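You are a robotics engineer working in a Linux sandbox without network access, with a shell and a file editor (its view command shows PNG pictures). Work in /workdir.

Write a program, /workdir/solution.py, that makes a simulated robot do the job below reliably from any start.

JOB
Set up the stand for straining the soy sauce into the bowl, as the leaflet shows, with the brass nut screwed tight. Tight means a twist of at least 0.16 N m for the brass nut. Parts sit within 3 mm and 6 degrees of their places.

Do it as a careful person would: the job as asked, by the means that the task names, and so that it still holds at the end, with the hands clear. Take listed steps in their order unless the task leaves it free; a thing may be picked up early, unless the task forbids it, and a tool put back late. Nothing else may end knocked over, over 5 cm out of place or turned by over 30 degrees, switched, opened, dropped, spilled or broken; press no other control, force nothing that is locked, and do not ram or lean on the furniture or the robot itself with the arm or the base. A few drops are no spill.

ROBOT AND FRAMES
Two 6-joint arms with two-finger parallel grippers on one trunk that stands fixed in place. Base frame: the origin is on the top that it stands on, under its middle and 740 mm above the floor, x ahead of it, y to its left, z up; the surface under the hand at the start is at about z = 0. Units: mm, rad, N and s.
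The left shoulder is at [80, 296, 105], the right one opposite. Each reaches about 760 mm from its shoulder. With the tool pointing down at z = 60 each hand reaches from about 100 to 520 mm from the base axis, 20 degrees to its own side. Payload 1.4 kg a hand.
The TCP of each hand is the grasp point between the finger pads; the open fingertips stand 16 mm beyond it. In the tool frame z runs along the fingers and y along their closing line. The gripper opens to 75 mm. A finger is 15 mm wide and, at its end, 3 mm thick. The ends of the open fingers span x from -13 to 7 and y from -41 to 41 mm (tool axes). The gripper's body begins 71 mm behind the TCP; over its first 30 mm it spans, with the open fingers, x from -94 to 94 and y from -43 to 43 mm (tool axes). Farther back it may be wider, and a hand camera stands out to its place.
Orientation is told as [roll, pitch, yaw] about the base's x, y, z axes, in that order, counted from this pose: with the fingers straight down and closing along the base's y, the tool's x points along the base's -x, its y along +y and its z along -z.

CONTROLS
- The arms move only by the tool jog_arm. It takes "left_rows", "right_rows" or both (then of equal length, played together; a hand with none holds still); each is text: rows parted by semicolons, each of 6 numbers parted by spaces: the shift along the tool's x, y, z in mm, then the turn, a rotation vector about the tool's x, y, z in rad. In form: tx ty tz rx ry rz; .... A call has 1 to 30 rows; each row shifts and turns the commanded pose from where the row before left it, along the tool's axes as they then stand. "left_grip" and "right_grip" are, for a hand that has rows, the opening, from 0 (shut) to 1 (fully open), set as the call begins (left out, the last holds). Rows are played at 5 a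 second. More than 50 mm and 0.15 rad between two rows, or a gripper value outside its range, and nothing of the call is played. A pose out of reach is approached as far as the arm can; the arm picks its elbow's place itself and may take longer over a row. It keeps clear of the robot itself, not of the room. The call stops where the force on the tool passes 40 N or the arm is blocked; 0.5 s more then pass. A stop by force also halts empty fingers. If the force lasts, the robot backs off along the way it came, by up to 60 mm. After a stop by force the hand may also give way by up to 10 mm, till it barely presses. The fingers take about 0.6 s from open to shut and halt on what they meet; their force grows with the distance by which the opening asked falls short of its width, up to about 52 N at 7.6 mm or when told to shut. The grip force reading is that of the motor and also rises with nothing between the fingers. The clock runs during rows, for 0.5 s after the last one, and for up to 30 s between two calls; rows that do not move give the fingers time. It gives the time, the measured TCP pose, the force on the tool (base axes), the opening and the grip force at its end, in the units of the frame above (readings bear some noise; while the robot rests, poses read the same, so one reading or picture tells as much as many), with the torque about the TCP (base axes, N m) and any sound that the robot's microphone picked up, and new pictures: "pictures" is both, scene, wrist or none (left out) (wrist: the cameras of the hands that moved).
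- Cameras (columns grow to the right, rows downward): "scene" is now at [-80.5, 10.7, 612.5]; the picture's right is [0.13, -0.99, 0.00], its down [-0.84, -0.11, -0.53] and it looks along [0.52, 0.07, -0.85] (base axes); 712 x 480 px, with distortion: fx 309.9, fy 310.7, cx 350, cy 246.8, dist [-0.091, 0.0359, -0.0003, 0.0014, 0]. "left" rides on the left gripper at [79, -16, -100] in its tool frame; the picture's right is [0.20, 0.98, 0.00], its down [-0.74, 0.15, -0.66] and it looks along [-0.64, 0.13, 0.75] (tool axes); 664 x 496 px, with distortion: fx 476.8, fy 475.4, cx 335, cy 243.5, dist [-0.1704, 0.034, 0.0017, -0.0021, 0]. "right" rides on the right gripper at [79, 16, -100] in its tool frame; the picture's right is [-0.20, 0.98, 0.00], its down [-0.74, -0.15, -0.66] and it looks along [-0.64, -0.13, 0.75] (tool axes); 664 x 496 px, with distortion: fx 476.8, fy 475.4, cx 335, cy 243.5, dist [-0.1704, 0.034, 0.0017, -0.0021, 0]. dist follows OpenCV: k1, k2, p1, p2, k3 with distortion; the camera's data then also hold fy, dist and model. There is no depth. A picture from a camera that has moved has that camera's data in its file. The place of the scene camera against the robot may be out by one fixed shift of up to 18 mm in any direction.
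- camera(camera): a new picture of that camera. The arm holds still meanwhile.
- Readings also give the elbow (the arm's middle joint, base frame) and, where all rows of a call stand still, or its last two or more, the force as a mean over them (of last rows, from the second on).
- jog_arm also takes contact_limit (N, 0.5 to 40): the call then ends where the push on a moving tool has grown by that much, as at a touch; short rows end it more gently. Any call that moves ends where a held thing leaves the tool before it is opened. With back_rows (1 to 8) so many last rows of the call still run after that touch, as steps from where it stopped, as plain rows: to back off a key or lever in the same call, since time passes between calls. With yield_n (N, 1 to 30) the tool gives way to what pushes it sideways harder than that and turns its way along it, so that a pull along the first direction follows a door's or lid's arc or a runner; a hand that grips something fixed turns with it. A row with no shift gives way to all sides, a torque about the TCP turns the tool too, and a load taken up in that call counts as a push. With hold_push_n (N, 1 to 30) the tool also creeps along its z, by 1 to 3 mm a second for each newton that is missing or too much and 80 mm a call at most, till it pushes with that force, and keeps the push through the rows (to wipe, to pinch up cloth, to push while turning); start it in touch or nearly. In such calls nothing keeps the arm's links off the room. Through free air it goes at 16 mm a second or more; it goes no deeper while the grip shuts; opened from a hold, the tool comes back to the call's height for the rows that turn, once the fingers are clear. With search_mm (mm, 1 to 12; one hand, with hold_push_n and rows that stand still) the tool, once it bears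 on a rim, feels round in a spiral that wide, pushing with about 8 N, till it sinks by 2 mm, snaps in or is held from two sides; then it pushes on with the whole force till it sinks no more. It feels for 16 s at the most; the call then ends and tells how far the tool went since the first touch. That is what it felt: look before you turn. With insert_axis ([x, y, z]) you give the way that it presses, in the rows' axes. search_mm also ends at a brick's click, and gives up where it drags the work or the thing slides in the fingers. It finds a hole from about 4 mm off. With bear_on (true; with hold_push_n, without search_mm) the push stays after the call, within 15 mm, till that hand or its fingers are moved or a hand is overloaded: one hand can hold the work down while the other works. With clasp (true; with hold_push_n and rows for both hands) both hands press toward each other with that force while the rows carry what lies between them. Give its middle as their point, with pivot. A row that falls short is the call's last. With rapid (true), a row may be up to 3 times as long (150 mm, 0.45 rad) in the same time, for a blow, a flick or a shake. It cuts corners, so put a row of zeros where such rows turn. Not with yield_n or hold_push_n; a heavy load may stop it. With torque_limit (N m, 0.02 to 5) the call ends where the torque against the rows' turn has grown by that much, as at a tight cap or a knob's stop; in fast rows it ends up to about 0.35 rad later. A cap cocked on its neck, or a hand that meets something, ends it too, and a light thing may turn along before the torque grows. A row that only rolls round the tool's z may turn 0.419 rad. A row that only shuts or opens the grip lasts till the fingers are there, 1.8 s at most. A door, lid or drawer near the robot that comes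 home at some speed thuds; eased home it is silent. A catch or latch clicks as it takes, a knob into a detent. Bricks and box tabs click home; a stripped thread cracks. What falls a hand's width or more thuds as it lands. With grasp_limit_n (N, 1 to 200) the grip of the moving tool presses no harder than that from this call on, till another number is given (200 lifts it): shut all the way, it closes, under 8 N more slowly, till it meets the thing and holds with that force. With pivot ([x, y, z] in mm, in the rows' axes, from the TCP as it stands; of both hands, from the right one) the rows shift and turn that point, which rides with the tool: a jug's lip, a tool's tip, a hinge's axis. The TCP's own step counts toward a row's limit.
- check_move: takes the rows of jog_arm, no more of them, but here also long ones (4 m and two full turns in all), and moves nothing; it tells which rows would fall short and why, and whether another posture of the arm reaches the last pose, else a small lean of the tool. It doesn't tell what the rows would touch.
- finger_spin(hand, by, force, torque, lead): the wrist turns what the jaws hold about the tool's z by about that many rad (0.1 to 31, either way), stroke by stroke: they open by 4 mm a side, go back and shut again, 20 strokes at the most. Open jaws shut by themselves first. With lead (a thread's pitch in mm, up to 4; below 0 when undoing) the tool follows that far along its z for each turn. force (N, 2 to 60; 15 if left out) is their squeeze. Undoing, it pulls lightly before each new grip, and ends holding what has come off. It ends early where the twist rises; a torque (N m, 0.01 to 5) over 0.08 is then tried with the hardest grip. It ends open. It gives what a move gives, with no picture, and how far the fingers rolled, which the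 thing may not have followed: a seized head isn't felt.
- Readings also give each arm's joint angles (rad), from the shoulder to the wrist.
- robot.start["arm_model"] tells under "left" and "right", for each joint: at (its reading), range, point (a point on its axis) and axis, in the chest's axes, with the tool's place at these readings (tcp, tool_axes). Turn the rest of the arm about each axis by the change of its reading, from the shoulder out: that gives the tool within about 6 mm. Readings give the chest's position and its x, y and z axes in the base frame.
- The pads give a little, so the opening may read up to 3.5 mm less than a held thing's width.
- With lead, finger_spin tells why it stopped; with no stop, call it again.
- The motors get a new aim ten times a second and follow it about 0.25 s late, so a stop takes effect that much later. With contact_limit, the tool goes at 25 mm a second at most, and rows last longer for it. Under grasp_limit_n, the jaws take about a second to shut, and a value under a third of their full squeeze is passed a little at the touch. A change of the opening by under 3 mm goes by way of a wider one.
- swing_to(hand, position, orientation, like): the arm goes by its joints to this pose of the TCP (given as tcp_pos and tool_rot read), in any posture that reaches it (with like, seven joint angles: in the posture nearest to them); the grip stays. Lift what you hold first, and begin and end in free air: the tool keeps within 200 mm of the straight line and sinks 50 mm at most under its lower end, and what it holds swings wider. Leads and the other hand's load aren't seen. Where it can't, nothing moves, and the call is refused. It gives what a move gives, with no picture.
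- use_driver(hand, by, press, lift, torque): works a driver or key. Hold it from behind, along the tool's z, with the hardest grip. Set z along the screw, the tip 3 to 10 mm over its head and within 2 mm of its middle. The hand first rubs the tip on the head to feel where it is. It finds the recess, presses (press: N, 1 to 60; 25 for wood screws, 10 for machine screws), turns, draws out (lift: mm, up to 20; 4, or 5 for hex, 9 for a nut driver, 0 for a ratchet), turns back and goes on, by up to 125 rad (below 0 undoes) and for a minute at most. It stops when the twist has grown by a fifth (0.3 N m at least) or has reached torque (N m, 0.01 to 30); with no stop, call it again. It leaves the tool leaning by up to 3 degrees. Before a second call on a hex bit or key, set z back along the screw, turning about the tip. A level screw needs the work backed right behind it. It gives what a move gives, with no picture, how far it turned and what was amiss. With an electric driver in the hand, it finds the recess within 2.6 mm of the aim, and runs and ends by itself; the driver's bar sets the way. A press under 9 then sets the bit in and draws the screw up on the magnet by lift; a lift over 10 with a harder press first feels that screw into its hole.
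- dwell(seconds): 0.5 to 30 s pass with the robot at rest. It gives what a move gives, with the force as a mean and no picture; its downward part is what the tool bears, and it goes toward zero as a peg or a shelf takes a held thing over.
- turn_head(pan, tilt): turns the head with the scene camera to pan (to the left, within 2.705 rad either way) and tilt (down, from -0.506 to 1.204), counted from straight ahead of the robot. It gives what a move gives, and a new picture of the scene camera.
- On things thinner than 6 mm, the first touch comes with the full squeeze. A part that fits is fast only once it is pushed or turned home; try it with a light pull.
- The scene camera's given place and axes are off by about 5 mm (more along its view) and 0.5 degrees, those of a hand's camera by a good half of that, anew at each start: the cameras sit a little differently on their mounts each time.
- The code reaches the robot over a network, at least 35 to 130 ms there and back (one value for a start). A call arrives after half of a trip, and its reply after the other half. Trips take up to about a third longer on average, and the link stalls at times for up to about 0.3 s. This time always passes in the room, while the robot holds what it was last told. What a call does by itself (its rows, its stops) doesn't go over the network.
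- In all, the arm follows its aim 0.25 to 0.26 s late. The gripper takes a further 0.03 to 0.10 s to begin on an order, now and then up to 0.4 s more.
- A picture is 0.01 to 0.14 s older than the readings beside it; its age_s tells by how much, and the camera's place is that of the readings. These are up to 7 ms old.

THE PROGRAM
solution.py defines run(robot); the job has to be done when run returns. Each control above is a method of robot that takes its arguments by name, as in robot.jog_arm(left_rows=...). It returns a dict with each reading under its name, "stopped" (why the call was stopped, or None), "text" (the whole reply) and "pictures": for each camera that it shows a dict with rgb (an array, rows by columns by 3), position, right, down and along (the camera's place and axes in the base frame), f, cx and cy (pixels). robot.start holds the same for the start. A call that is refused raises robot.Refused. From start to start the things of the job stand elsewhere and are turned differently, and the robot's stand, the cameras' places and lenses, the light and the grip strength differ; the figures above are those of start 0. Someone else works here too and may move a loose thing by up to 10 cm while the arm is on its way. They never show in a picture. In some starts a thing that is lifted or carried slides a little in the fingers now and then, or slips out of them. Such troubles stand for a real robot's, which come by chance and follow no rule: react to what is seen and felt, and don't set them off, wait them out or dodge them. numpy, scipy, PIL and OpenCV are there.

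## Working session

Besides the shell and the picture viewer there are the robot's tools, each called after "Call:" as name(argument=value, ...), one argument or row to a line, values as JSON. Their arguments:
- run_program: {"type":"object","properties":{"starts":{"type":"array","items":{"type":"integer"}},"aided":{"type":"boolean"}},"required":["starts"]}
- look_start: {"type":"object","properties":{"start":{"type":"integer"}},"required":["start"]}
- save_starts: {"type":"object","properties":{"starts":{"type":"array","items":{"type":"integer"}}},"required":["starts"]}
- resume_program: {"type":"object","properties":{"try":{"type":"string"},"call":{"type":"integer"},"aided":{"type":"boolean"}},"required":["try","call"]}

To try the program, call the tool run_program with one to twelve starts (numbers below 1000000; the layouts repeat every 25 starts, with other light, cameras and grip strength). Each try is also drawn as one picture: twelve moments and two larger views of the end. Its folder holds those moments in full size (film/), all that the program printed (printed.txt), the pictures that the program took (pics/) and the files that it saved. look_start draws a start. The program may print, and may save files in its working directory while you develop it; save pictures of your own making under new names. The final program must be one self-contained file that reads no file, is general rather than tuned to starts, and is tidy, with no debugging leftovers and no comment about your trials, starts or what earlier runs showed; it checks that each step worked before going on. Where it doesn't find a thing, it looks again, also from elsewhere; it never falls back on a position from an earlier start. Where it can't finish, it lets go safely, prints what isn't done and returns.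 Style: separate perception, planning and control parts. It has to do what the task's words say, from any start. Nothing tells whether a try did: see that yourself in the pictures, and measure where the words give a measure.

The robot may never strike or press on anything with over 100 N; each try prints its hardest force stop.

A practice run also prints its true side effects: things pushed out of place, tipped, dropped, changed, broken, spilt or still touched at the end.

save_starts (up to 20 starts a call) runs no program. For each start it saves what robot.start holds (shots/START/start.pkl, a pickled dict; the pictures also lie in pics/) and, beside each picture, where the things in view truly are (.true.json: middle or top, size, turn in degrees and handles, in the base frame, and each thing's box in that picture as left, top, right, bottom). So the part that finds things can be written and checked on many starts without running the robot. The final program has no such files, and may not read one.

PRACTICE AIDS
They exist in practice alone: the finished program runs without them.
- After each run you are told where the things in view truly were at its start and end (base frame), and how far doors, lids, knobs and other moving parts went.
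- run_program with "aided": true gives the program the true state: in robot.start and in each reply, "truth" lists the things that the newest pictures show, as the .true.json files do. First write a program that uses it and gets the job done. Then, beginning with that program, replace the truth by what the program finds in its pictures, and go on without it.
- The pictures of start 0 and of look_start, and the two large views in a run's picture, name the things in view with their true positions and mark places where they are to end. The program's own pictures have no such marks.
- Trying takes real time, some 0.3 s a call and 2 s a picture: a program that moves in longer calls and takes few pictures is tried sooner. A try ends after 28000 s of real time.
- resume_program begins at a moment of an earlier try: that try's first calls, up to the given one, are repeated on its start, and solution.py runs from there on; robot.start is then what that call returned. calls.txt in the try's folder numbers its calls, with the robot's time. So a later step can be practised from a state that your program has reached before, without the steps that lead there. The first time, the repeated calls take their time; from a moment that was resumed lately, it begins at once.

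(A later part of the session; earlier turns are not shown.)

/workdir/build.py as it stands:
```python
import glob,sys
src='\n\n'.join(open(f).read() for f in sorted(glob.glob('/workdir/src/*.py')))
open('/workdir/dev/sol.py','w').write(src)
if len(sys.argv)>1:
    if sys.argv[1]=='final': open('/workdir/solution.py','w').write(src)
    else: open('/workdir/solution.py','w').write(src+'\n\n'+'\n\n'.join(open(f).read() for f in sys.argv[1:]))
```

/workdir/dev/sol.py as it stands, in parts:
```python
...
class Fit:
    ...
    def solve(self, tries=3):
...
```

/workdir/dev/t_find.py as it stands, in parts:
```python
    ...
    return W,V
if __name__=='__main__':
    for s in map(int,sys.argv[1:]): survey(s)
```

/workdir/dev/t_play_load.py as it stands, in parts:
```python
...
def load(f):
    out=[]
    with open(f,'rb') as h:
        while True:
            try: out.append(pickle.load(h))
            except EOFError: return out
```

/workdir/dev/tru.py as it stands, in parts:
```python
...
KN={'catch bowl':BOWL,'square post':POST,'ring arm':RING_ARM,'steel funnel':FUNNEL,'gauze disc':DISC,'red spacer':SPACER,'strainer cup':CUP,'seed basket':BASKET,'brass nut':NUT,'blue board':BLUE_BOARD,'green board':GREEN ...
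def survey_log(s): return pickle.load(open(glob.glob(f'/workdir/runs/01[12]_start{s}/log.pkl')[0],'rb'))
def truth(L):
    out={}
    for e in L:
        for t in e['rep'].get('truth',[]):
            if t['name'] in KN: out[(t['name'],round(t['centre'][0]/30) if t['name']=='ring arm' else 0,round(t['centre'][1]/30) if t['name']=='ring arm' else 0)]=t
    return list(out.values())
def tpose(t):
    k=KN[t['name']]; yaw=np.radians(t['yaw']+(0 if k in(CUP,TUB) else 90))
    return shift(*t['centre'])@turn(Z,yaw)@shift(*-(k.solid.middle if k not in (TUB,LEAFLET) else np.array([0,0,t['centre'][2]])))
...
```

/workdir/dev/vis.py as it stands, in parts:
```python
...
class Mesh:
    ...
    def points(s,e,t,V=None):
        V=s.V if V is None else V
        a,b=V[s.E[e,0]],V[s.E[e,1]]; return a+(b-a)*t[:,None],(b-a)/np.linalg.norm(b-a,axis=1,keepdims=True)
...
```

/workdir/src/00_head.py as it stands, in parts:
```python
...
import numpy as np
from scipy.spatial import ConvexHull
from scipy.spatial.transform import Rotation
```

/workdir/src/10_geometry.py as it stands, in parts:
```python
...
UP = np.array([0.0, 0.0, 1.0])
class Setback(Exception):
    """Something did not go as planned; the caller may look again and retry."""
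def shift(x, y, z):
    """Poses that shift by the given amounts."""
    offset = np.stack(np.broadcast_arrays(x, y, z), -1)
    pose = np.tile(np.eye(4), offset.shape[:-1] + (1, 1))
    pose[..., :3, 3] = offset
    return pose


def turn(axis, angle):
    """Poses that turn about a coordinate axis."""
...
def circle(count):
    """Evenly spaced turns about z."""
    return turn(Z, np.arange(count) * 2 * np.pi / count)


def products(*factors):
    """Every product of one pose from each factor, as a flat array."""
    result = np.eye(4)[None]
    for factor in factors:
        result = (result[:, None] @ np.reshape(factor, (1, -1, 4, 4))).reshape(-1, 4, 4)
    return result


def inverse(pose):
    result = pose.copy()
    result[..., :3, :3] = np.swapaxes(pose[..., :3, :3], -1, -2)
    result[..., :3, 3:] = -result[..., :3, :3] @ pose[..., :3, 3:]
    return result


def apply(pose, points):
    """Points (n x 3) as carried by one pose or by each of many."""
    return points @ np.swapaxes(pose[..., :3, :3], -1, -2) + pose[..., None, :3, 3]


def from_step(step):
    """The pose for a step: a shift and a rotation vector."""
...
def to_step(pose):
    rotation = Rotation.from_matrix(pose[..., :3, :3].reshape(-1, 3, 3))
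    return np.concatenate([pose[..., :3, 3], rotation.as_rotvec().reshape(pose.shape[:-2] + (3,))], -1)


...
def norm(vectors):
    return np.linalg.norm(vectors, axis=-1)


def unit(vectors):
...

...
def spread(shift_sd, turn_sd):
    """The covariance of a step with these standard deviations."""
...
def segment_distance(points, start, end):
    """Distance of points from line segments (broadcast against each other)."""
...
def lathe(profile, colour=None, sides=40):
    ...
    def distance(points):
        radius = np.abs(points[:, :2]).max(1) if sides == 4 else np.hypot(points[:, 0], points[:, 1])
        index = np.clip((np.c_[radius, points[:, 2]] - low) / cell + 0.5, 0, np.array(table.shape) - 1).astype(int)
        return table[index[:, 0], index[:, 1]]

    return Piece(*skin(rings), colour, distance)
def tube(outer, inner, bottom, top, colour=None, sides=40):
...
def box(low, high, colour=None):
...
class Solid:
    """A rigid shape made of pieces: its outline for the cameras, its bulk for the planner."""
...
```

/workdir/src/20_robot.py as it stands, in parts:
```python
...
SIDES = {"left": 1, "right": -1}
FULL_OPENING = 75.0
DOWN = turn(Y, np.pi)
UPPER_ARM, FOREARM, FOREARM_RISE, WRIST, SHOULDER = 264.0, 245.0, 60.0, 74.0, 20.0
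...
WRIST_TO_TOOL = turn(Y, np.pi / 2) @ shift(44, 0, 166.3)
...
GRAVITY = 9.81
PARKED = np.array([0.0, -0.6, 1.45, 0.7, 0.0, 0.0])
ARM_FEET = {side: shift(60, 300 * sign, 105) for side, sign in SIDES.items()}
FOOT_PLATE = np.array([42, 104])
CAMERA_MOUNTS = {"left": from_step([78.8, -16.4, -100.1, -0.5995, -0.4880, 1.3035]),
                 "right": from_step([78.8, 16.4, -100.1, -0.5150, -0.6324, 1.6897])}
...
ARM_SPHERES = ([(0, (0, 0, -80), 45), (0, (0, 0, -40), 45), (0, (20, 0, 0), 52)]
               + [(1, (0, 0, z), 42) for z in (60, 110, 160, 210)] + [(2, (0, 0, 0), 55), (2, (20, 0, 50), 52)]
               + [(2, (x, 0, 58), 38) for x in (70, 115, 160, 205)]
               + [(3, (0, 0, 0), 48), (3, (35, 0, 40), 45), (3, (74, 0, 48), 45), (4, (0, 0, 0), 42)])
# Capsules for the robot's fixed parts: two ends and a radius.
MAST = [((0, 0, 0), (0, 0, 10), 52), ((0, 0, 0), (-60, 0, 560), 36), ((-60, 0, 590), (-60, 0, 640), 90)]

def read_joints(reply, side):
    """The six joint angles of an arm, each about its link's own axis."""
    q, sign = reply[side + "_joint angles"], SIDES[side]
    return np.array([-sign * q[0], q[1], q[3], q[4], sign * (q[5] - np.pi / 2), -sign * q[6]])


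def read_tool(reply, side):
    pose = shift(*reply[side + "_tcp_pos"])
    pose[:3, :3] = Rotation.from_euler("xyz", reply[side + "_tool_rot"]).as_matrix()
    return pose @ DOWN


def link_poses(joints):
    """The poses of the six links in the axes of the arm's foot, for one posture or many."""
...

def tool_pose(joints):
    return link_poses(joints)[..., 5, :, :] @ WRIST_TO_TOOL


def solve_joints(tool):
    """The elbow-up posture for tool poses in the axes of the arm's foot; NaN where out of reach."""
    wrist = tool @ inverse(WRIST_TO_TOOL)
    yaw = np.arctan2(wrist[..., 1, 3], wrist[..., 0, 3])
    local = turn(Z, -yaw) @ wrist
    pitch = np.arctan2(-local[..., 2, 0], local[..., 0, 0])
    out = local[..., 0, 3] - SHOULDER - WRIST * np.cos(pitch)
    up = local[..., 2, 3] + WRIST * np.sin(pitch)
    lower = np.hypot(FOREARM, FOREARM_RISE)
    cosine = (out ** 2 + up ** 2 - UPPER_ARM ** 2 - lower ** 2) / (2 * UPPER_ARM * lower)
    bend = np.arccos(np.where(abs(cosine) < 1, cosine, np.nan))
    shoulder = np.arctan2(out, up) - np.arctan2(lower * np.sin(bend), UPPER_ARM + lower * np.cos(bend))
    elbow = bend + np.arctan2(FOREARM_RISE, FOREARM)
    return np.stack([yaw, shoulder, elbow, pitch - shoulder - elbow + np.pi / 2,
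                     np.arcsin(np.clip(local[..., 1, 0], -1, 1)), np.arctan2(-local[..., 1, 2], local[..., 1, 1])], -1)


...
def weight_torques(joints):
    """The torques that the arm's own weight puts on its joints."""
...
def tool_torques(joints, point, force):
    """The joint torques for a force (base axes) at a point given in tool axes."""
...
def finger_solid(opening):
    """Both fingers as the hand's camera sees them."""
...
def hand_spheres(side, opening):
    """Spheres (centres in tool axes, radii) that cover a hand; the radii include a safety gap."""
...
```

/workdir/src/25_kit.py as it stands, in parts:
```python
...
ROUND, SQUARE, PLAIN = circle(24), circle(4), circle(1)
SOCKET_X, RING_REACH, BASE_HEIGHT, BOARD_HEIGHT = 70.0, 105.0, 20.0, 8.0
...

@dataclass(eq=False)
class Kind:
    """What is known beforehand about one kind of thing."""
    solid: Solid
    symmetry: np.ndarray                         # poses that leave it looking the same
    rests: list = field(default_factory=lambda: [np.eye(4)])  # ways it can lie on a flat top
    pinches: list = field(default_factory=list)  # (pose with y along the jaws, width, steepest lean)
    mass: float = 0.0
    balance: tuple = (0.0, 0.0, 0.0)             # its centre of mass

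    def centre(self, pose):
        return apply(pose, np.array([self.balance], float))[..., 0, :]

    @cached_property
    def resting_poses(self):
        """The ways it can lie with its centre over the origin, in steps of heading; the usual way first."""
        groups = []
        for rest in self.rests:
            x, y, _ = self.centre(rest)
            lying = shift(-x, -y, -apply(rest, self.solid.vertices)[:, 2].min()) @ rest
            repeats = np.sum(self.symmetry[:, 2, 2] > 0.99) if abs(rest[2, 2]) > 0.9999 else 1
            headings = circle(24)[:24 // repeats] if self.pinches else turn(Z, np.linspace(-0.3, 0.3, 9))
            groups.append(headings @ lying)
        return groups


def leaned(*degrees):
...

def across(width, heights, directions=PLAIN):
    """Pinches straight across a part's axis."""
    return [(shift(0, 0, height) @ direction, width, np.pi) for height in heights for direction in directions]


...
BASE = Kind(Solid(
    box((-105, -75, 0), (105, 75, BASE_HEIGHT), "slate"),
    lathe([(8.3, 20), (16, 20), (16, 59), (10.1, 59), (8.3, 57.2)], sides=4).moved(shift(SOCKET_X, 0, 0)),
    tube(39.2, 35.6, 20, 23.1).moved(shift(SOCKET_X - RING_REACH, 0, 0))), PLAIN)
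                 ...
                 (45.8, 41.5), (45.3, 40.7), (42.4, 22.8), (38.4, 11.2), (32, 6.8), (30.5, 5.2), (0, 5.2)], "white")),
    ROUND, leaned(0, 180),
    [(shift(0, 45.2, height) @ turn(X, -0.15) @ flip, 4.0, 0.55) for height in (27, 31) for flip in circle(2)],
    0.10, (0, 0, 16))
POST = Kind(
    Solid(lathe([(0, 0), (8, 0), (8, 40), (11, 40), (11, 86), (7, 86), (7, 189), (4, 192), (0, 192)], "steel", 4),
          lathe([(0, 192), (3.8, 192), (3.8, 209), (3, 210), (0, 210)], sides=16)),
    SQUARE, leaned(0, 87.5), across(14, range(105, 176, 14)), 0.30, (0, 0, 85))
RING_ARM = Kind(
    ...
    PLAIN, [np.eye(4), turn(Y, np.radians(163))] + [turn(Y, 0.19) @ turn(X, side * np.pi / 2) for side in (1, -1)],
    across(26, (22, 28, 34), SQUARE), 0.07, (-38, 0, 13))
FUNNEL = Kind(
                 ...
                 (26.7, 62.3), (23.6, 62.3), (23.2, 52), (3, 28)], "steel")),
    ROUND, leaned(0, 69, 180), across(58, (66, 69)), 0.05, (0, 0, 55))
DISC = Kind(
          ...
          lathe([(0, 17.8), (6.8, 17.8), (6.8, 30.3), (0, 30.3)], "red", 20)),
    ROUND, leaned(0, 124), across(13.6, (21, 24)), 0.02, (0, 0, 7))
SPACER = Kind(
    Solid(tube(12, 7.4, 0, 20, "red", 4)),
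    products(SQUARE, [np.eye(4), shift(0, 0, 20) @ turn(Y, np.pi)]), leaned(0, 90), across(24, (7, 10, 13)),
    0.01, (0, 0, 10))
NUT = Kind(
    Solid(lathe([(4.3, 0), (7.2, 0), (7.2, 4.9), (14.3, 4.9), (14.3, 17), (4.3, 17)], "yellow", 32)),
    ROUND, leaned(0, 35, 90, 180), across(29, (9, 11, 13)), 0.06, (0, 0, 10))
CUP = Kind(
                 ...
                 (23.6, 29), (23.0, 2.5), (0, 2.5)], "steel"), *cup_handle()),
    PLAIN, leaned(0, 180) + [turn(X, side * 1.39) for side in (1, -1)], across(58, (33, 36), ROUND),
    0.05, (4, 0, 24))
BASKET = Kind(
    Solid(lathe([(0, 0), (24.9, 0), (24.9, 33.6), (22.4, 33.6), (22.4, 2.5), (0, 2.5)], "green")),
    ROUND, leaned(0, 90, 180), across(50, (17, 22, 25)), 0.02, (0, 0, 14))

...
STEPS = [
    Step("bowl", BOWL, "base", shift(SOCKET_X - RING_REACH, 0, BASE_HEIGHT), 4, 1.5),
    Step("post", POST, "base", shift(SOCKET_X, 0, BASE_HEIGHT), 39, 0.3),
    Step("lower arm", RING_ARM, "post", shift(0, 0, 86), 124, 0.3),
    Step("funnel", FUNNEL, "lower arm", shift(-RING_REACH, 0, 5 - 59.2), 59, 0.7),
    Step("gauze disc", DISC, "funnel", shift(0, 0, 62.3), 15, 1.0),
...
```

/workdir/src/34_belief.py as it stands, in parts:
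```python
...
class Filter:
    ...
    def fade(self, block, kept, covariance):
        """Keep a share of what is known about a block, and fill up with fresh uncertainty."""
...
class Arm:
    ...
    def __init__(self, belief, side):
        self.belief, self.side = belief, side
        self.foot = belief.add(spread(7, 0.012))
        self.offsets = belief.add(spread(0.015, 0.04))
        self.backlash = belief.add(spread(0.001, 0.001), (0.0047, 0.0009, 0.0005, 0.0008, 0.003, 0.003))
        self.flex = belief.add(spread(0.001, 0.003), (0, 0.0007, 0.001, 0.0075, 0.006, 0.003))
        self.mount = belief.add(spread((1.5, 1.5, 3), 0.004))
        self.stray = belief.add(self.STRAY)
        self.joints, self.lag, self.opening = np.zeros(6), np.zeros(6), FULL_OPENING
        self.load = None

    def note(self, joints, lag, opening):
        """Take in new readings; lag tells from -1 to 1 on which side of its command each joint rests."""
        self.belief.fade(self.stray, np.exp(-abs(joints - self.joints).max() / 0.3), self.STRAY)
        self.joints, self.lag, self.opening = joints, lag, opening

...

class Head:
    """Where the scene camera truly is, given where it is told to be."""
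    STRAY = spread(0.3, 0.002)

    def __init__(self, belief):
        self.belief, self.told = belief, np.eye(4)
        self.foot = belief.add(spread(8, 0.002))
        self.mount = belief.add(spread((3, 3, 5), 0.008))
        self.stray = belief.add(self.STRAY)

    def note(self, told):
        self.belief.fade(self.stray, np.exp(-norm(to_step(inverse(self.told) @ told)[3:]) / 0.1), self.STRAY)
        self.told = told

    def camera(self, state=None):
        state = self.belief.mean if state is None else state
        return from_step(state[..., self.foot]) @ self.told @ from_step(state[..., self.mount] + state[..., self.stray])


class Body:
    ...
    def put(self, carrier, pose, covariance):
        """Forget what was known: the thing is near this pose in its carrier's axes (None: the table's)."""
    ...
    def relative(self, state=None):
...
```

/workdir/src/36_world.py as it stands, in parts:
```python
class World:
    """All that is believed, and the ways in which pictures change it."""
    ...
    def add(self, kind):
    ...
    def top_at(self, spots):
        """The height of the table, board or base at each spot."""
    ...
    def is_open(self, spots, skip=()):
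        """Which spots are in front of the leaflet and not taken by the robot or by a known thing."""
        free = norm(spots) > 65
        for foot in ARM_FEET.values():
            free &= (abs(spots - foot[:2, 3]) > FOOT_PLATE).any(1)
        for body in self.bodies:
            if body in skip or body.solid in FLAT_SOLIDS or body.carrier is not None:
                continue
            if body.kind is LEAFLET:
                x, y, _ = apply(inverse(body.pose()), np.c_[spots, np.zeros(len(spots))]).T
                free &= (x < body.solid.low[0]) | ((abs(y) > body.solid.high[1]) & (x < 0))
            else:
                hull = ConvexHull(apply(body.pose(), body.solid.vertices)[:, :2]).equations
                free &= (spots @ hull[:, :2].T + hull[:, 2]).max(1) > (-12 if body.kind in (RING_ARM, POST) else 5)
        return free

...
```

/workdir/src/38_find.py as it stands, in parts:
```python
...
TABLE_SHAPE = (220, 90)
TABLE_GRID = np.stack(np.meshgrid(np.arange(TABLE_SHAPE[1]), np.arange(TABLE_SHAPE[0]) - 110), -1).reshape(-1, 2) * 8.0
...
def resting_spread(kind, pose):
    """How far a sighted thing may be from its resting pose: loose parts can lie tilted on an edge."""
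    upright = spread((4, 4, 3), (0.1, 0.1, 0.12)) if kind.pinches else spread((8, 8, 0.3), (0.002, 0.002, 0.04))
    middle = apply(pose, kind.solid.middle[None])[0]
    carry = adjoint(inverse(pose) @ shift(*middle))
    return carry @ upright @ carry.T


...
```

View /workdir/view/m1.png

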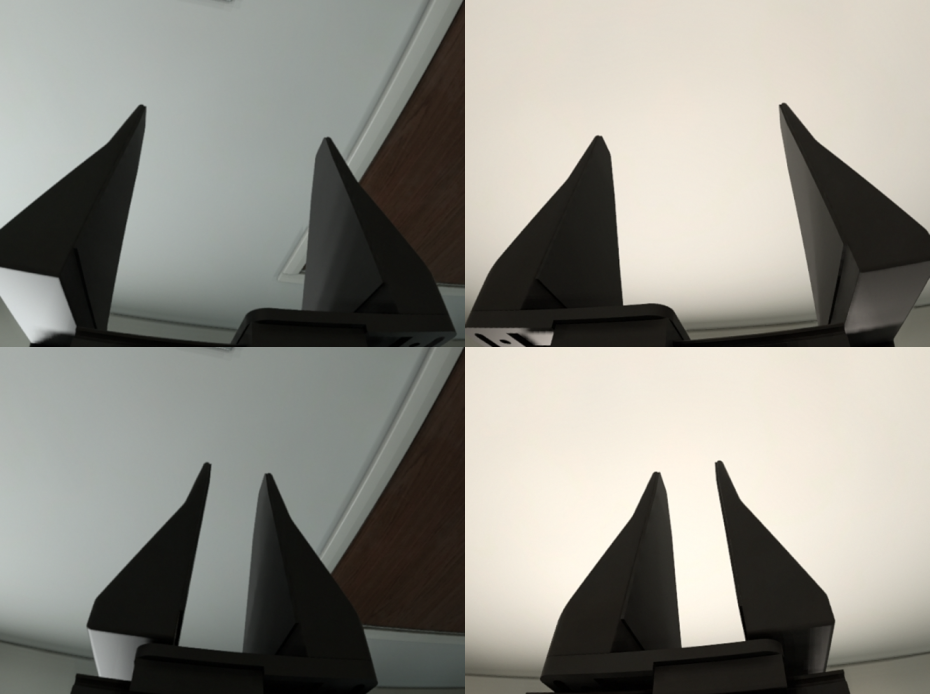

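```bash
cd /workdir && python3 - <<'EOF'
import re
def sub(f,a,b,n=1):
    s=open(f).read(); assert a in s,(f,a); open(f,'w').write(s.replace(a,b) if n==0 else s.replace(a,b,n))
sub('src/10_geometry.py','''        index = np.clip((np.c_[radius, points[:, 2]] - low) / cell + 0.5, 0, np.array(table.shape) - 1).astype(int)
        return table[index[:, 0], index[:, 1]]
''','''        place = (np.c_[radius, points[:, 2]] - low) / cell + 0.5
        within = np.clip(place, 0, np.array(table.shape) - 1)
        return table[tuple(within.astype(int).T)] + cell * norm(place - within)
''')
sub('src/20_robot.py','''def read_joints(reply, side):
    """The six joint angles of an arm, each about its link's own axis."""
    q, sign = reply[side + "_joint angles"], SIDES[side]
    return np.array([-sign * q[0], q[1], q[3], q[4], sign * (q[5] - np.pi / 2), -sign * q[6]])


def read_tool(reply, side):
    pose = shift(*reply[side + "_tcp_pos"])
    pose[:3, :3] = Rotation.from_euler("xyz", reply[side + "_tool_rot"]).as_matrix()
    return pose @ DOWN


''','')
sub('src/20_robot.py','''def solve_joints(tool):''','''def tool_slopes(joints):
    """The step of the tool, in its own axes, for each joint's turn."""
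    return to_step(inverse(tool_pose(joints)) @ tool_pose(joints + 1e-5 * np.eye(6))).T / 1e-5


def read_tool(reply, side):
    pose = shift(*reply[side + "_tcp_pos"])
    pose[:3, :3] = Rotation.from_euler("xyz", reply[side + "_tool_rot"]).as_matrix()
    return pose @ DOWN


def read_joints(reply, side):
    """An arm's six joint angles, each about its link's own axis, sharpened by the finer reading of the tool."""
    q, sign = reply[side + "_joint angles"], SIDES[side]
    joints = np.array([-sign * q[0], q[1], q[3], q[4], sign * (q[5] - np.pi / 2), -sign * q[6]])
    slopes = 0.0007 * tool_slopes(joints)
    error = to_step(inverse(ARM_FEET[side] @ tool_pose(joints)) @ read_tool(reply, side))
    return joints + 0.0007 * slopes.T @ np.linalg.solve(slopes @ slopes.T + spread(0.12, 0.0012), error)


def solve_joints(tool):''')
s=open('src/25_kit.py').read()
a=s.index('@dataclass(eq=False)'); b=s.index('    def centre(self')
s=s[:a]+'''@dataclass(eq=False)
class Kind:
    """What is known beforehand about one kind of thing."""
    solid: Solid
    symmetry: np.ndarray          # poses that leave it looking the same
    rests: tuple = (np.eye(4),)   # ways it can lie on a flat top, the usual one first
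    width: float = 0.0            # between the jaws; 0 for things that are never picked up
    pinches: np.ndarray = None    # where the jaws take it: poses with y along their closing line
    mass: float = 0.0
    balance: tuple = (0, 0, 0)    # its centre of mass
    stands: bool = True           # whether it can safely be set down the usual way
    lean: float = np.pi           # how far the fingers may lean from its axis

'''+s[b:]
s=s.replace('''def across(width, heights, directions=PLAIN):
    """Pinches straight across a part's axis."""
    return [(shift(0, 0, height) @ direction, width, np.pi) for height in heights for direction in directions]
''','''def across(heights, directions=PLAIN):
    """Pinches straight across a part's axis."""
    return products(shift(0, 0, heights), directions)
''')
s=s.replace("if self.pinches else","if self.width else")
s=s.replace('''    ROUND, leaned(0, 180),
    [(shift(0, 45.2, height) @ turn(X, -0.15) @ flip, 4.0, 0.55) for height in (27, 31) for flip in circle(2)],
    0.10, (0, 0, 16))''','''    ROUND, leaned(0, 180), 4.0, products(shift(0, 45.2, (27, 31)), turn(X, -0.15), circle(2)),
    0.10, (0, 0, 16), lean=0.55)''')
s=s.replace("across(14, range(105, 176, 14)), 0.30, (0, 0, 85))","14.0, across(range(105, 176, 14)), 0.30, (0, 0, 85), stands=False)")
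s=s.replace("across(26, (22, 28, 34), SQUARE)","26.0, across((22, 28, 34), SQUARE)")
s=s.replace("across(58, (66, 69)), 0.05, (0, 0, 55))","58.0, across((68, 71)), 0.05, (0, 0, 55), stands=False)")
s=s.replace("across(13.6, (21, 24))","13.6, across((21, 24))")
s=s.replace("leaned(0, 90), across(24, (7, 10, 13)),\n    0.01","leaned(0, 90),\n    24.0, across((7, 10, 13)), 0.01")
s=s.replace("across(29, (9, 11, 13))","28.6, across((9, 11, 13))")
s=s.replace("across(58, (33, 36), ROUND),\n    0.05","58.2, across((35, 38), ROUND),\n    0.05")
s=s.replace("across(50, (17, 22, 25))","49.8, across((18, 25, 28))")
open('src/25_kit.py','w').write(s)
sub('src/38_find.py','kind.pinches','kind.width',0)
sub('src/34_belief.py','''        self.joints, self.lag, self.opening = np.zeros(6), np.zeros(6), FULL_OPENING
''','''        self.readings, self.lag, self.opening = np.zeros(6), np.zeros(6), FULL_OPENING
''')
s=open('src/34_belief.py').read()
a=s.index('    def note(self, joints, lag, opening):'); b=s.index('class Head:')
s=s[:a]+'''    def note(self, readings, lag, opening):
        """Take in new readings; lag tells from -1 to 1 on which side of its command each joint rests."""
        self.belief.fade(self.stray, np.exp(-abs(readings - self.readings).max() / 0.3), self.STRAY)
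        self.readings, self.lag, self.opening = readings, lag, opening

    @property
    def play(self):
        return self.belief.mean[self.backlash]

    @property
    def posture(self):
        """The readings as they would be without play in the gears; plans are made in these terms."""
        return self.readings + self.play * self.lag

    def load_torques(self, joints):
        if self.load is None:
            return np.zeros_like(joints)
        balance = self.load.kind.centre(self.load.anchor)
        return tool_torques(joints, balance, -GRAVITY * self.load.kind.mass * UP)

    def bends(self, posture, state=None):
        """The true joint angles less the posture."""
        state = self.belief.mean if state is None else state
        return state[..., self.offsets] + state[..., self.flex] * (weight_torques(posture) + self.load_torques(posture))

    def base(self, state=None):
        state = self.belief.mean if state is None else state
        return ARM_FEET[self.side] @ from_step(state[..., self.foot])

    def pose(self, state=None):
        """The true pose of the tool."""
        state = self.belief.mean if state is None else state
        joints = self.readings + state[..., self.backlash] * self.lag + self.bends(self.readings, state)
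        return self.base(state) @ tool_pose(joints) @ from_step(state[..., self.stray])

    def lens(self, state=None):
        """The camera's pose in tool axes."""
        state = self.belief.mean if state is None else state
        return CAMERA_MOUNTS[self.side] @ from_step(state[..., self.mount])

    def camera(self, state=None):
        return self.pose(state) @ self.lens(state)

    def posture_for(self, tools):
        """The postures in which the tool would truly have these poses."""
        joints = solve_joints(inverse(self.base()) @ tools @ from_step(-self.belief.mean[self.stray]))
        return joints - self.bends(joints)

    def spheres(self):
        """Centres and radii of spheres round the whole arm as it stands."""
        links = self.base() @ link_poses(self.posture + self.bends(self.posture))
        centres, radii = hand_spheres(self.side, round(self.opening))
        return np.vstack([link_centres(links), apply(self.pose(), centres)]), np.r_[LINK_RADII, radii]


'''+s[b:]
open('src/34_belief.py','w').write(s)
s=open('src/20_robot.py').read()
s=s.replace('''# Capsules for the robot's fixed parts''','''LINK_INDEX, LINK_CENTRES, LINK_RADII = (np.array(column) for column in zip(*ARM_SPHERES))
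# Capsules for the robot's fixed parts''')
s=s.replace('''def tool_pose(joints):''','''def link_centres(links):
    """The centres of the spheres round an arm with these link poses."""
    return apply(links[..., LINK_INDEX, :, :], LINK_CENTRES[:, None])[..., 0, :]


def tool_pose(joints):''')
open('src/20_robot.py','w').write(s)
sub('src/00_head.py','from scipy.spatial import ConvexHull','from scipy.sparse.csgraph import dijkstra\nfrom scipy.spatial import ConvexHull')
EOF
cat > src/40_room.py <<'EOF'
# =============================================================================
# Planning: free space and routes
# =============================================================================

JOINT_REACH_LOW = np.array([-2.0, -1.2, 0.45, -1.465, -1.35, -1.87])
JOINT_REACH_HIGH = np.array([2.0, 1.95, 2.9, 1.465, 1.35, 1.87])
ROUTE_GAP = 18.0


@dataclass
class Obstacle:
    low: np.ndarray
    high: np.ndarray
    distance: object

    @classmethod
    def of_solid(cls, solid, pose):
        corners, back = apply(pose, solid.corners), inverse(pose)
        return cls(corners.min(0), corners.max(0), lambda points: solid.distance(apply(back, points)))

    @classmethod
    def of_capsule(cls, start, end, radius):
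        start, end = np.array(start, float), np.array(end, float)
        return cls(np.minimum(start, end) - radius, np.maximum(start, end) + radius,
                   lambda points: segment_distance(points, start, end) - radius)

    @classmethod
    def of_spheres(cls, centres, radii):
        def distance(points):
            return np.min([norm(points - centre) - radius for centre, radius in zip(centres, radii)], 0)

        return cls((centres - radii[:, None]).min(0), (centres + radii[:, None]).max(0), distance)


def arm_obstacles(arm):
    """An arm as it stands, with what it holds."""
    centres, radii = arm.spheres()
    groups = [slice(0, 7), slice(7, len(LINK_RADII)), np.nonzero(radii[len(LINK_RADII):] > 5)[0] + len(LINK_RADII)]
    solids = [(finger_solid(arm.opening), arm.pose())] + ([(arm.load.solid, arm.load.pose())] if arm.load else [])
    fingers = apply(arm.pose(), np.array([(x, y * (arm.opening / 2 + 5), z) for y in (-1, 1)
                                          for x, z in [(-3, 4), (-14, -22), (-15, -48), (-50, -48)]]))
    return ([Obstacle.of_spheres(centres[group], radii[group]) for group in groups]
            + [Obstacle.of_spheres(fingers, np.tile([13.0, 23.0, 26.0, 26.0], 2))]
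            + [Obstacle.of_solid(*placed) for placed in solids[1:]])


def strain(postures):
    """How awkward postures are: near the ends of the joints, or far out.  Infinite where out of reach."""
    margins = np.minimum(postures - JOINT_REACH_LOW, JOINT_REACH_HIGH - postures)
    wrist = (UPPER_ARM * np.sin(postures[..., 1]) - FOREARM_RISE * np.cos(postures[..., 1] + postures[..., 2])
             + FOREARM * np.sin(postures[..., 1] + postures[..., 2]))
    costs = (np.exp(-np.maximum(margins, 0) / 0.12).sum(-1) + 0.3 * postures[..., 4] ** 2 + 0.08 * postures[..., 5] ** 2
             + (wrist / 450) ** 2 + np.exp(-wrist / 40))
    return np.where((margins > 0).all(-1) & (wrist > -10), costs, np.inf)


class Room:
    """What one arm has to keep clear of."""

    def __init__(self, world, arm, skip=(), alone=False):
        self.arm, self.base, self.bends = arm, arm.base(), arm.bends(arm.posture)
        self.obstacles = [Obstacle.of_solid(body.solid, body.pose()) for body in world.bodies
                          if body not in skip and body.carrier not in world.arms.values()]
        self.obstacles += [Obstacle.of_capsule(*capsule) for capsule in MAST]
        for other in world.arms.values():
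            x, y, z = ARM_FEET[other.side][:3, 3]
            self.obstacles.append(Obstacle.of_solid(FOOT, shift(x, y, 0)))
            if other is not arm and not alone:
                self.obstacles += arm_obstacles(other)

    def postures(self, tools):
        return solve_joints(inverse(self.base) @ tools) - self.bends

    def tools(self, postures):
        return self.base @ tool_pose(postures + self.bends)

    def gaps_of(self, points, radii, enough):
        """For each set of spheres, the gap to the nearest obstacle; gaps beyond enough are not told apart."""
        gaps = np.minimum((points[..., 2] - radii).min(1), enough)
        reach = radii[:, None] + enough
        low, high = points - reach, points + reach
        lowest, highest = low.min(1), high.max(1)
        for obstacle in self.obstacles:
            near = np.nonzero((lowest < obstacle.high).all(1) & (highest > obstacle.low).all(1) & (gaps > -5))[0]
            rows, columns = np.nonzero(((low[near] < obstacle.high) & (high[near] > obstacle.low)).all(2))
            if len(rows):
                np.minimum.at(gaps, near[rows], obstacle.distance(points[near[rows], columns]) - radii[columns])
        return gaps

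    def gaps(self, postures, opening, cargo=np.zeros((0, 3)), enough=12.0):
        """The gap that the arm, its hand and some carried points (tool axes) leave in each posture."""
        if len(postures) > 600:
            return np.concatenate([self.gaps(chunk, opening, cargo, enough) for chunk in np.array_split(postures, 2)])
        links = self.base @ link_poses(postures + self.bends)
        centres, radii = hand_spheres(self.arm.side, round(opening))
        centres, radii = np.vstack([centres, cargo]), np.r_[radii, np.zeros(len(cargo))]
        hand, moving = apply(links[:, 5] @ WRIST_TO_TOOL, centres), LINK_INDEX > 1
        gaps = self.gaps_of(np.concatenate([link_centres(links)[:, moving], hand], 1),
                            np.r_[LINK_RADII[moving], radii], enough)
        outer = (radii > 5) | (np.arange(len(radii)) % 4 == 0)
        own = segment_distance(hand[:, outer], links[:, 1, None, :3, 3], links[:, 2, None, :3, 3]) - radii[outer]
        return np.minimum(gaps, own.min(1) - 45)

    def route(self, goal):
        """Corners of a short joint path to a posture, found in a road map whose edges are checked on demand."""
        arm, start = self.arm, self.arm.posture
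        cargo = apply(arm.load.relative(), arm.load.solid.cloud) if arm.load else np.zeros((0, 3))

        def gaps(postures):
            return self.gaps(postures, arm.opening, cargo, ROUTE_GAP)

        ends = np.array([start, goal])
        end_gaps, end_marks = gaps(ends) - 2.5, self.marks(ends)

        def is_free(postures):
            away = norm(self.marks(postures)[:, None] - end_marks).max(2)
            return gaps(postures) >= np.minimum((end_gaps + 0.12 * np.maximum(away - 15, 0)).min(1), ROUTE_GAP - 0.1)

        def edge_is_free(a, b):
            count = 2 + int(norm(self.marks(np.array([a, b]))[0] - self.marks(np.array([a, b]))[1]).max() / 7
                            + abs(a - b).max() / 0.05)
            return is_free(np.linspace(a, b, count)).all()

        if edge_is_free(start, goal):
            return ends
        random = np.random.default_rng(0)
        for count in (60, 200):
            nodes = self.waypoints(ends, random, count)
            nodes = np.vstack([ends, nodes[is_free(nodes)]])
            marks = self.marks(nodes)
            lengths = norm(marks[:, None] - marks).mean(2) + 40 * norm(nodes[:, None] - nodes) + 30
            lengths[0, 1] = lengths[1, 0] = np.inf
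            checked = np.zeros(lengths.shape, bool)
            for _ in range(3 * count):
                total, previous = dijkstra(lengths, indices=1, return_predecessors=True)
                if not np.isfinite(total[0]):
                    break
                path = [0]
                while path[-1] != 1:
                    path.append(previous[path[-1]])
                for a, b in zip(path, path[1:]):
                    if not (checked[a, b] or edge_is_free(nodes[a], nodes[b])):
                        lengths[a, b] = lengths[b, a] = np.inf
                        break
                    checked[a, b] = checked[b, a] = True
                else:
                    return nodes[path]
        raise Setback(f"no free route for the {arm.side} arm")

    def marks(self, postures):
        """Three points of the hand, by which its travel is measured."""
        return apply(self.tools(postures), np.array([(0.0, 0, 10), (80, 0, -100), (-44, 0, -166)]))

    def waypoints(self, ends, random, count):
        """Postures that may lead round obstacles: the ends backed off or raised, and others between them."""
        tools = self.tools(ends)
        eased = [shift(0, 0, rise) @ tools @ shift(0, 0, -back) for rise in (0, 40, 90, 160) for back in (0, 50, 110)]
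        eased = self.postures(np.concatenate(eased[1:]))
        eased = np.vstack([eased[np.isfinite(strain(eased))], PARKED, [(end[0], *PARKED[1:]) for end in ends]])
        pairs = np.vstack([ends, eased])[random.integers(len(eased) + 2, size=(2, count))]
        mixed = pairs[0] + (pairs[1] - pairs[0]) * random.random((count, 1)) + random.normal(size=(count, 6)) * 0.18
        return np.vstack([eased, np.clip(mixed, JOINT_REACH_LOW, JOINT_REACH_HIGH)])
EOF
cat > src/42_plans.py <<'EOF'
# =============================================================================
# Planning: grips, regrasps and viewpoints
# =============================================================================

STAND_OFF = 50.0                                                # the straight way in and out along the fingers
JAW_ROOM = 18.0                                                 # opening beyond a part's width
LIFT = 30.0                                                     # the straight way up from the table
PAD_POINTS = [(-4.0, 0.0, 0.0), (-1.0, 5.0, 0.2), (1.5, 10.0, 0.6)]   # x and z on the pad, and their cost
REGRASP_COST = 20.0


def opening_for(kind):
    return min(kind.width + JAW_ROOM, FULL_OPENING)


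@lru_cache(maxsize=None)
def grips_for(kind):
    """Tool poses in a part's axes at which only the pads touch it, and the cost of each."""
    leans = np.radians(np.arange(-174, 181, 6))
    leans = leans[abs(leans) <= kind.lean]
    pad_x, pad_z, pad_costs = np.array(PAD_POINTS).T
    grips = products(kind.pinches, turn(Y, -leans), DOWN, shift(-pad_x, 0, -pad_z))
    costs = np.tile(pad_costs, len(grips) // len(pad_costs))
    for opening, back, needed in [(kind.width + 6, 0, 1.0)] + [(opening_for(kind), back, 4.0) for back in (0, 15, 30)]:
        for side in SIDES:
            centres, radii = hand_spheres(side, round(opening))
            gaps = np.array([(kind.solid.distance(apply(grip, centres - back * UP)) - radii).min() for grip in grips])
            grips, costs = grips[gaps > needed], costs[gaps > needed]
    return grips, costs


def hold_costs(room, kind, tools, rise, least_gap=2.0):
    """The cost of holding a part at each tool pose, with the way in, the way out and a straight rise."""
    shape, tools = tools.shape[:-2], tools.reshape(-1, 4, 4)
    wide, shut = opening_for(kind), kind.width
    ways = [(0, 0, wide), (0, STAND_OFF, wide), (rise, 0, shut), (0, 0, shut), (0, STAND_OFF / 2, wide)]
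    ways += [(height, 0, shut) for height in np.linspace(0, rise, int(rise / 35) + 2)[1:-1]]
    alive, costs, gaps = np.nonzero(tools[:, 2, 2] < 0.2)[0], np.zeros(len(tools)), np.full(len(tools), np.inf)
    for up, back, _ in ways[:3]:
        costs[alive] += strain(room.postures(shift(0, 0, up) @ tools[alive] @ shift(0, 0, -back))) / 3
        alive = alive[np.isfinite(costs[alive])]
    for up, back, opening in ways:
        postures = room.postures(shift(0, 0, up) @ tools[alive] @ shift(0, 0, -back))
        gaps[alive] = np.minimum(gaps[alive], room.gaps(postures, opening))
        alive = alive[gaps[alive] > least_gap]
    result = np.full(len(tools), np.inf)
    result[alive] = costs[alive] + 4 * np.exp(-gaps[alive] / 3.5)
    return result.reshape(shape)


@dataclass
class Stop:
    """A pose to which a part may be taken, and what it still costs to get it from there to its seat."""
    pose: np.ndarray
    rise: float
    value: float = 0.0


class Transfer:
    """The cheapest way to bring a part to its seat: straight, or by setting it down and taking it anew."""

    def __init__(self, world, part, seat, rise):
        self.world, self.part, self.kind = world, part, part.kind
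        self.rooms = {side: Room(world, arm, [part], alone=True) for side, arm in world.arms.items()}
        self.grips, self.grip_costs = grips_for(self.kind)
        self.seat = Stop(seat, rise)
        self.stops, self.rests_tried = [self.seat], 0
        self.onward = {side: self.costs_at(side, self.seat, self.grips).min(1) for side in SIDES}

    def costs_at(self, side, stop, grips, least_gap=2.0):
        """Costs by grip and by symmetry of the part."""
        tools = stop.pose @ self.kind.symmetry @ grips[:, None]
        return hold_costs(self.rooms[side], self.kind, tools, stop.rise, least_gap)

    def best_pick(self, stop):
        """The cost, the side and the tool pose of the best way to take the part on from a stop."""
        choices = [(np.inf, "", None)]
        for side, onward in self.onward.items():
            useful = np.isfinite(onward)
            if useful.any():
                costs = self.costs_at(side, stop, self.grips[useful]) + (onward + self.grip_costs)[useful, None]
                grip, turned = np.unravel_index(costs.argmin(), costs.shape)
                choices.append((costs.min(), side, stop.pose @ self.kind.symmetry[turned] @ self.grips[useful][grip]))
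        return min(choices, key=lambda choice: choice[0])

    def widen(self):
        """Allow the part to be set down in the next of its ways of lying."""
        groups = self.kind.resting_poses[not self.kind.stands:]
        if self.rests_tried == len(groups):
            raise Setback("no way was found to hold it")
        poses = products(clear_places(self.world, self.part), groups[self.rests_tried][::1 + (len(groups[self.rests_tried]) > 1)])
        self.rests_tried += 1
        stops = [Stop(pose, LIFT) for pose in poses]
        for stop in stops:
            stop.value = REGRASP_COST + self.best_pick(stop)[0]
        for stop in stops:
            if np.isfinite(stop.value):
                self.stops.append(stop)
                for side, onward in self.onward.items():
                    self.onward[side] = np.minimum(onward, self.costs_at(side, stop, self.grips).min(1) + stop.value)

    def pick(self, rise):
        """The side and the tool pose with which to take the part where it lies."""
        while True:
            cost, side, tool = self.best_pick(Stop(self.part.pose(), rise))
            if np.isfinite(cost):
                return side, tool
            self.widen()

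    def destination(self, side):
        """The stop to go to with the part as it is held, and the part's pose there."""
        grip = inverse(self.part.relative())[None]
        while True:
            for stop in sorted(self.stops, key=lambda stop: stop.value):
                costs = self.costs_at(side, stop, grip, least_gap=-1.0)[0]
                if np.isfinite(costs.min()):
                    return stop, stop.pose @ self.kind.symmetry[costs.argmin()]
            self.widen()


def clear_places(world, part, count=5):
    """Level places with room round them, spread over the part of the table that both arms reach."""
    heights = world.top_at(TABLE_GRID).reshape(TABLE_SHAPE).astype(np.float32)
    free = (world.is_open(TABLE_GRID, [part]) & (world.table_depth > 20)).reshape(TABLE_SHAPE) & (heights < BASE_HEIGHT)
    level = cv2.morphologyEx(heights, cv2.MORPH_GRADIENT, np.ones((3, 3))) == 0
    space, flat = (8 * cv2.distanceTransform(mask.astype(np.uint8), cv2.DIST_L2, 3).ravel() for mask in (free, level))
    radius = part.solid.radius
    marks = np.minimum(space - radius, 50) - 0.15 * norm((TABLE_GRID - (330, 0)) * (1.5, 0.6))
    marks[(flat < radius + 4) | (space < radius + 15)] = -np.inf
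    places = []
    while len(places) < count and np.isfinite(marks.max()):
        places.append(shift(*TABLE_GRID[marks.argmax()], heights.ravel()[marks.argmax()]))
        marks[norm(TABLE_GRID - places[-1][:2, 3]) < 110] = -np.inf
    return np.reshape(places, (-1, 4, 4))


def longest_stroke(room, kind, seat, grip):
    """The headings between which a held part can be turned clockwise about its upright axis."""
    headings = np.arange(72) * np.pi / 36
    free = np.isfinite(hold_costs(room, kind, seat @ turn(Z, headings) @ grip, 12.0, least_gap=0.0))
    runs = [next((length for length in range(72) if not free[first - length]), 72) for first in range(72)]
    first = int(np.argmax(runs))
    return headings[first], headings[first] - max(runs[first] - 1, 0) * np.pi / 36


def viewpoints(room, target, distance, elevation, unlike=(), keep_out=()):
    """Postures, best first, in which a hand's camera has a clear view of a point.

    The wished distance and elevation are met where the arm can; so is the wish to look
    across some directions.  The arm keeps out of some further obstacles.
    """
    azimuths, elevations, ranges, rolls = (axis.ravel() for axis in np.meshgrid(
        np.arange(24) * np.pi / 12, np.radians([6, 15, 25, 35, 45, 55, 68]),
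        distance * np.array([0.85, 1, 1.25, 1.6]), np.radians([0, 30, -30, 60, -60, 90, -90])))
    sights = shift(*target) @ turn(Z, azimuths) @ turn(Y, elevations + np.pi / 2)
    cameras = sights @ shift(0, 0, -ranges) @ turn(Z, rolls - np.pi / 2) @ turn(X, -0.16)
    postures = room.postures(cameras @ inverse(room.arm.lens()))
    costs = (0.4 * strain(postures) + 4 * np.log(ranges / distance) ** 2 + 2.5 * (elevations - elevation) ** 2
             + 0.1 * norm(np.nan_to_num(postures) - room.arm.posture))
    for direction in unlike:
        costs += 3 * (sights[:, :3, 2] @ direction) ** 4
    order = np.argsort(costs)[:min(400, np.isfinite(costs).sum())]
    rays = apply(sights[order], np.linspace(-45, -0.75 * distance, 12)[:, None] * UP)
    costs[order] += 0.25 * (14 - room.gaps_of(rays, np.zeros(12), 14.0))
    room.obstacles += keep_out
    order = order[room.gaps(postures[order], FULL_OPENING, enough=31.0) > 30]
    return [(costs[index], postures[index]) for index in sorted(order, key=lambda index: costs[index])]
EOF
python3 - <<'EOF'
s=open('/workdir/src/20_robot.py').read()
s=s.replace("FOOT_PLATE = np.array([42, 104])","FOOT = Solid(box((-42, -104, 0), (42, 104, 22)), tube(45, 0, 22, 95))")
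open('/workdir/src/20_robot.py','w').write(s)
s=open('/workdir/src/36_world.py').read()
s=s.replace("> FOOT_PLATE)","> FOOT.pieces[0].vertices.max(0)[:2])")
open('/workdir/src/36_world.py','w').write(s)
EOF
python3 build.py && cd dev && cat > t_plan.py <<'EOF'
from tru import *
import sys
def world_of(s):
    W=World(); TH={}
    for t in truth(survey_log(s)):
        k=KN[t['name']]; b=W.add(k); b.name=t['name']; b.put(None,tpose(t),spread(1,.01)); TH.setdefault(k,[]).append(b)
    for a in W.arms.values(): a.note(PARKED.copy(),np.zeros(6),75)
    g=TABLE_GRID; W.table_depth=np.minimum(np.minimum(g[:,0]-20,700-g[:,0]),780-abs(g[:,1]))
    return W,TH
def desc(k,g):
    z=g[:3,2]; return f'lean {np.degrees(np.arccos(-z[2])):.0f} tcp {g[:3,3].round(0)}'
if __name__=='__main__':
  for st in STEPS:
    t0=time.time(); print(st.part,len(grips_for(st.kind)[0]),f'{time.time()-t0:.1f}s')
  for s in map(int,sys.argv[1:]):
    W,TH=world_of(s); N={'base':TH[BASE][0]}; print('== layout',s,N['base'].pose()[:2,3])
    for st in STEPS:
        if not TH.get(st.kind): print('  missing',st.part); b=W.add(st.kind); b.put(N[st.host],st.seat,spread(1,.01)); N[st.part]=b; continue
        b=N[st.part]=TH[st.kind].pop(0); t0=time.time(); out=''
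        try:
            T=Transfer(W,b,N[st.host].pose()@st.seat,st.travel+12); nf={sd:int(np.isfinite(v).sum()) for sd,v in T.onward.items()}
            for it in range(3):
                side,tool=T.pick(LIFT+(20 if st.kind is POST else 0)); a=W.arms[side]
                R=Room(W,a); a.opening=opening_for(st.kind); q=R.postures(tool@shift(0,0,-STAND_OFF)); r1=R.route(q)
                g0=Room(W,a,[b]).gaps(R.postures(tool)[None],a.opening)[0]
                b.put(a,inverse(tool)@b.pose(),spread(1,.01)); a.load=b; a.note(a.posture_for(shift(0,0,LIFT+(20 if st.kind is POST else 0))@tool),np.zeros(6),st.kind.width)
                stop,pose=T.destination(side); t2=pose@inverse(b.relative()); R=Room(W,a); q2=R.postures(shift(0,0,stop.rise)@t2); r2=R.route(q2)
                out+=f' {side[0]} {desc(st.kind,inverse(b.relative()))} gap {g0:.0f}/{R.gaps(R.postures(t2)[None],opening_for(st.kind))[0]:.0f} az {np.degrees(np.arctan2(t2[1,2],t2[0,2])):.0f} q {q2} r{len(r1)}{len(r2)}'
                if st.kind is NUT: out+=f' stroke {np.diff(longest_stroke(R,NUT,pose,inverse(b.relative())))}'
                if stop is T.seat:
                    a.note(q2,np.zeros(6),st.kind.width); o=W.arms['left' if side=='right' else 'right']
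                    tg=pose[:3,3]+st.travel*UP; vp=viewpoints(Room(W,o),tg,220,.3,[a.camera()[:3,2]])
                    if vp: c=Room(W,o).tools(vp[0][1])@o.lens(); d=tg-c[:3,3]; out+=f' wit {vp[0][0]:.1f} d{norm(d):.0f} el{np.degrees(np.arcsin(-unit(d)[2])):.0f} x{np.degrees(np.arccos(unit(d)@a.camera()[:3,2])):.0f} r{len(Room(W,o).route(vp[0][1]))}'
                    else: out+=' NOWIT'
                a.load=None; b.put(None,pose,spread(1,.01)); a.note(a.posture_for(t2@shift(0,0,-STAND_OFF)),np.zeros(6),opening_for(st.kind)); out+=f' back{len(Room(W,a).route(PARKED))}'; a.note(PARKED.copy(),np.zeros(6),75)
                if stop is T.seat: break
                out+=' REGRASP'
        except Setback as e: out+=f' FAIL {e}'
        for a in W.arms.values(): a.load=None; a.note(PARKED.copy(),np.zeros(6),75)
        b.put(N[st.host],st.seat,spread(1,.01))
        print(f'  {st.part:10s} {time.time()-t0:.1f}s',list(nf.values()),out,flush=True)
EOF
OMP_NUM_THREADS=1 python3 t_plan.py 0 1
```

```text
bowl 28 0.1s
post 593 2.1s
lower arm 1318 4.9s
funnel 319 0.4s
gauze disc 146 0.5s
spacer 540 0.8s
upper arm 1318 0.0s
nut 540 0.6s
cup 4912 41.2s
basket 540 0.7s
== layout 0 [360.  70.]
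  bowl       2.4s [28, 28]  l lean 31 tcp [20. 41. 35.] gap 12/12 az -30 q [-0.56 -0.08  2.16  0.5   0.02 -0.33] r23 wit 2.8 d275 el68 x64 r2 back2
  post       1.4s [192, 112]  l lean 66 tcp [ -2.   0. 171.] gap 12/12 az 0 q [-0.78 -0.03  1.74  0.38  0.69 -0.38] r23 wit 1.0 d275 el35 x62 r2 back3
  lower arm  1.6s [46, 24]  l lean 48 tcp [-4. -0. 37.] gap 12/6 az 0 q [-0.7   0.25  1.07  1.12  0.5  -0.52] r23 wit 1.0 d220 el6 x82 r2 back3
  funnel     2.7s [26, 22]  r lean 66 tcp [ 9. -0. 76.] gap 12/7 az 60 q [ 0.9  -0.1   2.02  0.05  0.13 -0.06] r24 wit 0.8 d220 el15 x101 r2 back2
  gauze disc 1.9s [69, 48]  r lean 42 tcp [ 2.  4. 27.] gap 12/7 az 60 q [ 0.93  0.19  1.56  0.64  0.08 -0.09] r23 wit 0.7 d220 el15 x81 r3 back2
  spacer     5.7s [42, 38]  l lean 18 tcp [ 0.  2. 23.] gap 6/6 az -30 q [-0.26 -0.05  2.11  0.76 -0.08  0.25] r23 back2 REGRASP l lean 42 tcp [ 0.  6. 21.] gap 5/10 az -0 q [-0.68  0.32  0.98  1.22  0.43 -0.54] r23 wit 1.1 d275 el6 x67 r2 back3
  upper arm  0.9s [60, 60]  l lean 48 tcp [-3.  0. 31.] gap 12/12 az 0 q [-0.7   0.24  1.1   1.08  0.5  -0.51] r23 wit 1.0 d220 el6 x82 r2 back2
  nut        1.4s [48, 36]  l lean 42 tcp [ 5.  1. 21.] gap 6/9 az -30 q [-0.56  0.21  1.15  1.04  0.02 -0.03] r23 stroke [-1.48] wit 0.7 d220 el6 x67 r2 back2
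  cup        58.2s [86, 40]  r lean 24 tcp [ 2.  3. 36.] gap 12/12 az 120 q [ 1.07 -0.15  2.19  0.87  0.35 -0.99] r22 back2 REGRASP l lean 54 tcp [-5. -5. 45.] gap 12/7 az -45 q [-0.68 -0.35  1.93  0.6  -0.09  0.06] r33 wit 0.6 d275 el25 x85 r2 back2
  basket     3.3s [35, 29]  r lean 42 tcp [-4.  4. 36.] gap 12/7 az 60 q [ 0.93  0.25  1.19  0.96  0.08 -0.09] r23 wit 0.7 d275 el25 x80 r2 back2
== layout 1 [360.  70.]
  bowl       2.6s [28, 28]  r lean 31 tcp [ 35. -30.  35.] gap 12/12 az 75 q [ 1.03  0.28  1.76  0.56  0.15 -0.54] r23 wit 3.5 d275 el55 x99 r2 back2
  post       1.5s [192, 106]  l lean 66 tcp [ -2.   0. 171.] gap 12/12 az 0 q [-0.78 -0.03  1.74  0.38  0.69 -0.38] r23 wit 1.0 d275 el25 x65 r3 back3
  lower arm  8.4s [46, 11]  l lean 12 tcp [ 0. -4. 33.] gap 12/12 az 150 q [ 1.02  0.23  1.78  1.12  0.21 -1.6 ] r22 back2 REGRASP l lean 48 tcp [-4. -0. 37.] gap 12/6 az 0 q [-0.7   0.25  1.06  1.11  0.5  -0.52] r23 wit 1.0 d220 el6 x82 r2 back3
  funnel     2.3s [26, 22]  r lean 66 tcp [-0. -9. 76.] gap 12/7 az 60 q [ 0.9  -0.1   2.02  0.05  0.13 -0.06] r23 wit 0.8 d220 el15 x101 r2 back2
  gauze disc 2.1s [69, 48]  r lean 30 tcp [ 3.  2. 28.] gap 12/6 az 60 q [ 0.94  0.4   1.2   1.01  0.05 -0.09] r23 wit 0.7 d220 el15 x77 r3 back2
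  spacer     1.1s [42, 38]  l lean 42 tcp [ 0.  6. 21.] gap 5/10 az -0 q [-0.68  0.32  0.98  1.22  0.43 -0.54] r23 wit 1.1 d275 el6 x67 r2 back3
  upper arm  1.1s [60, 60]  l lean 48 tcp [-3.  0. 31.] gap 12/12 az 0 q [-0.7   0.24  1.1   1.08  0.5  -0.51] r23 wit 1.0 d220 el6 x82 r2 back2
  nut        1.8s [48, 36]  l lean 42 tcp [ 5. -3. 21.] gap 5/9 az -30 q [-0.56  0.2   1.15  1.04  0.02 -0.03] r23 stroke [-1.48] wit 0.7 d220 el6 x67 r2 back2
  cup        2.0s [86, 40]  l lean 54 tcp [-4. -6. 45.] gap 12/7 az -30 q [-0.81 -0.34  1.92  0.62  0.23 -0.17] r33 wit 0.6 d275 el25 x72 r2 back2
  basket     2.8s [35, 29]  r lean 48 tcp [-6.  2. 36.] gap 12/7 az 60 q [ 0.92  0.14  1.39  0.76  0.09 -0.08] r23 wit 0.7 d275 el25 x82 r2 back2
```

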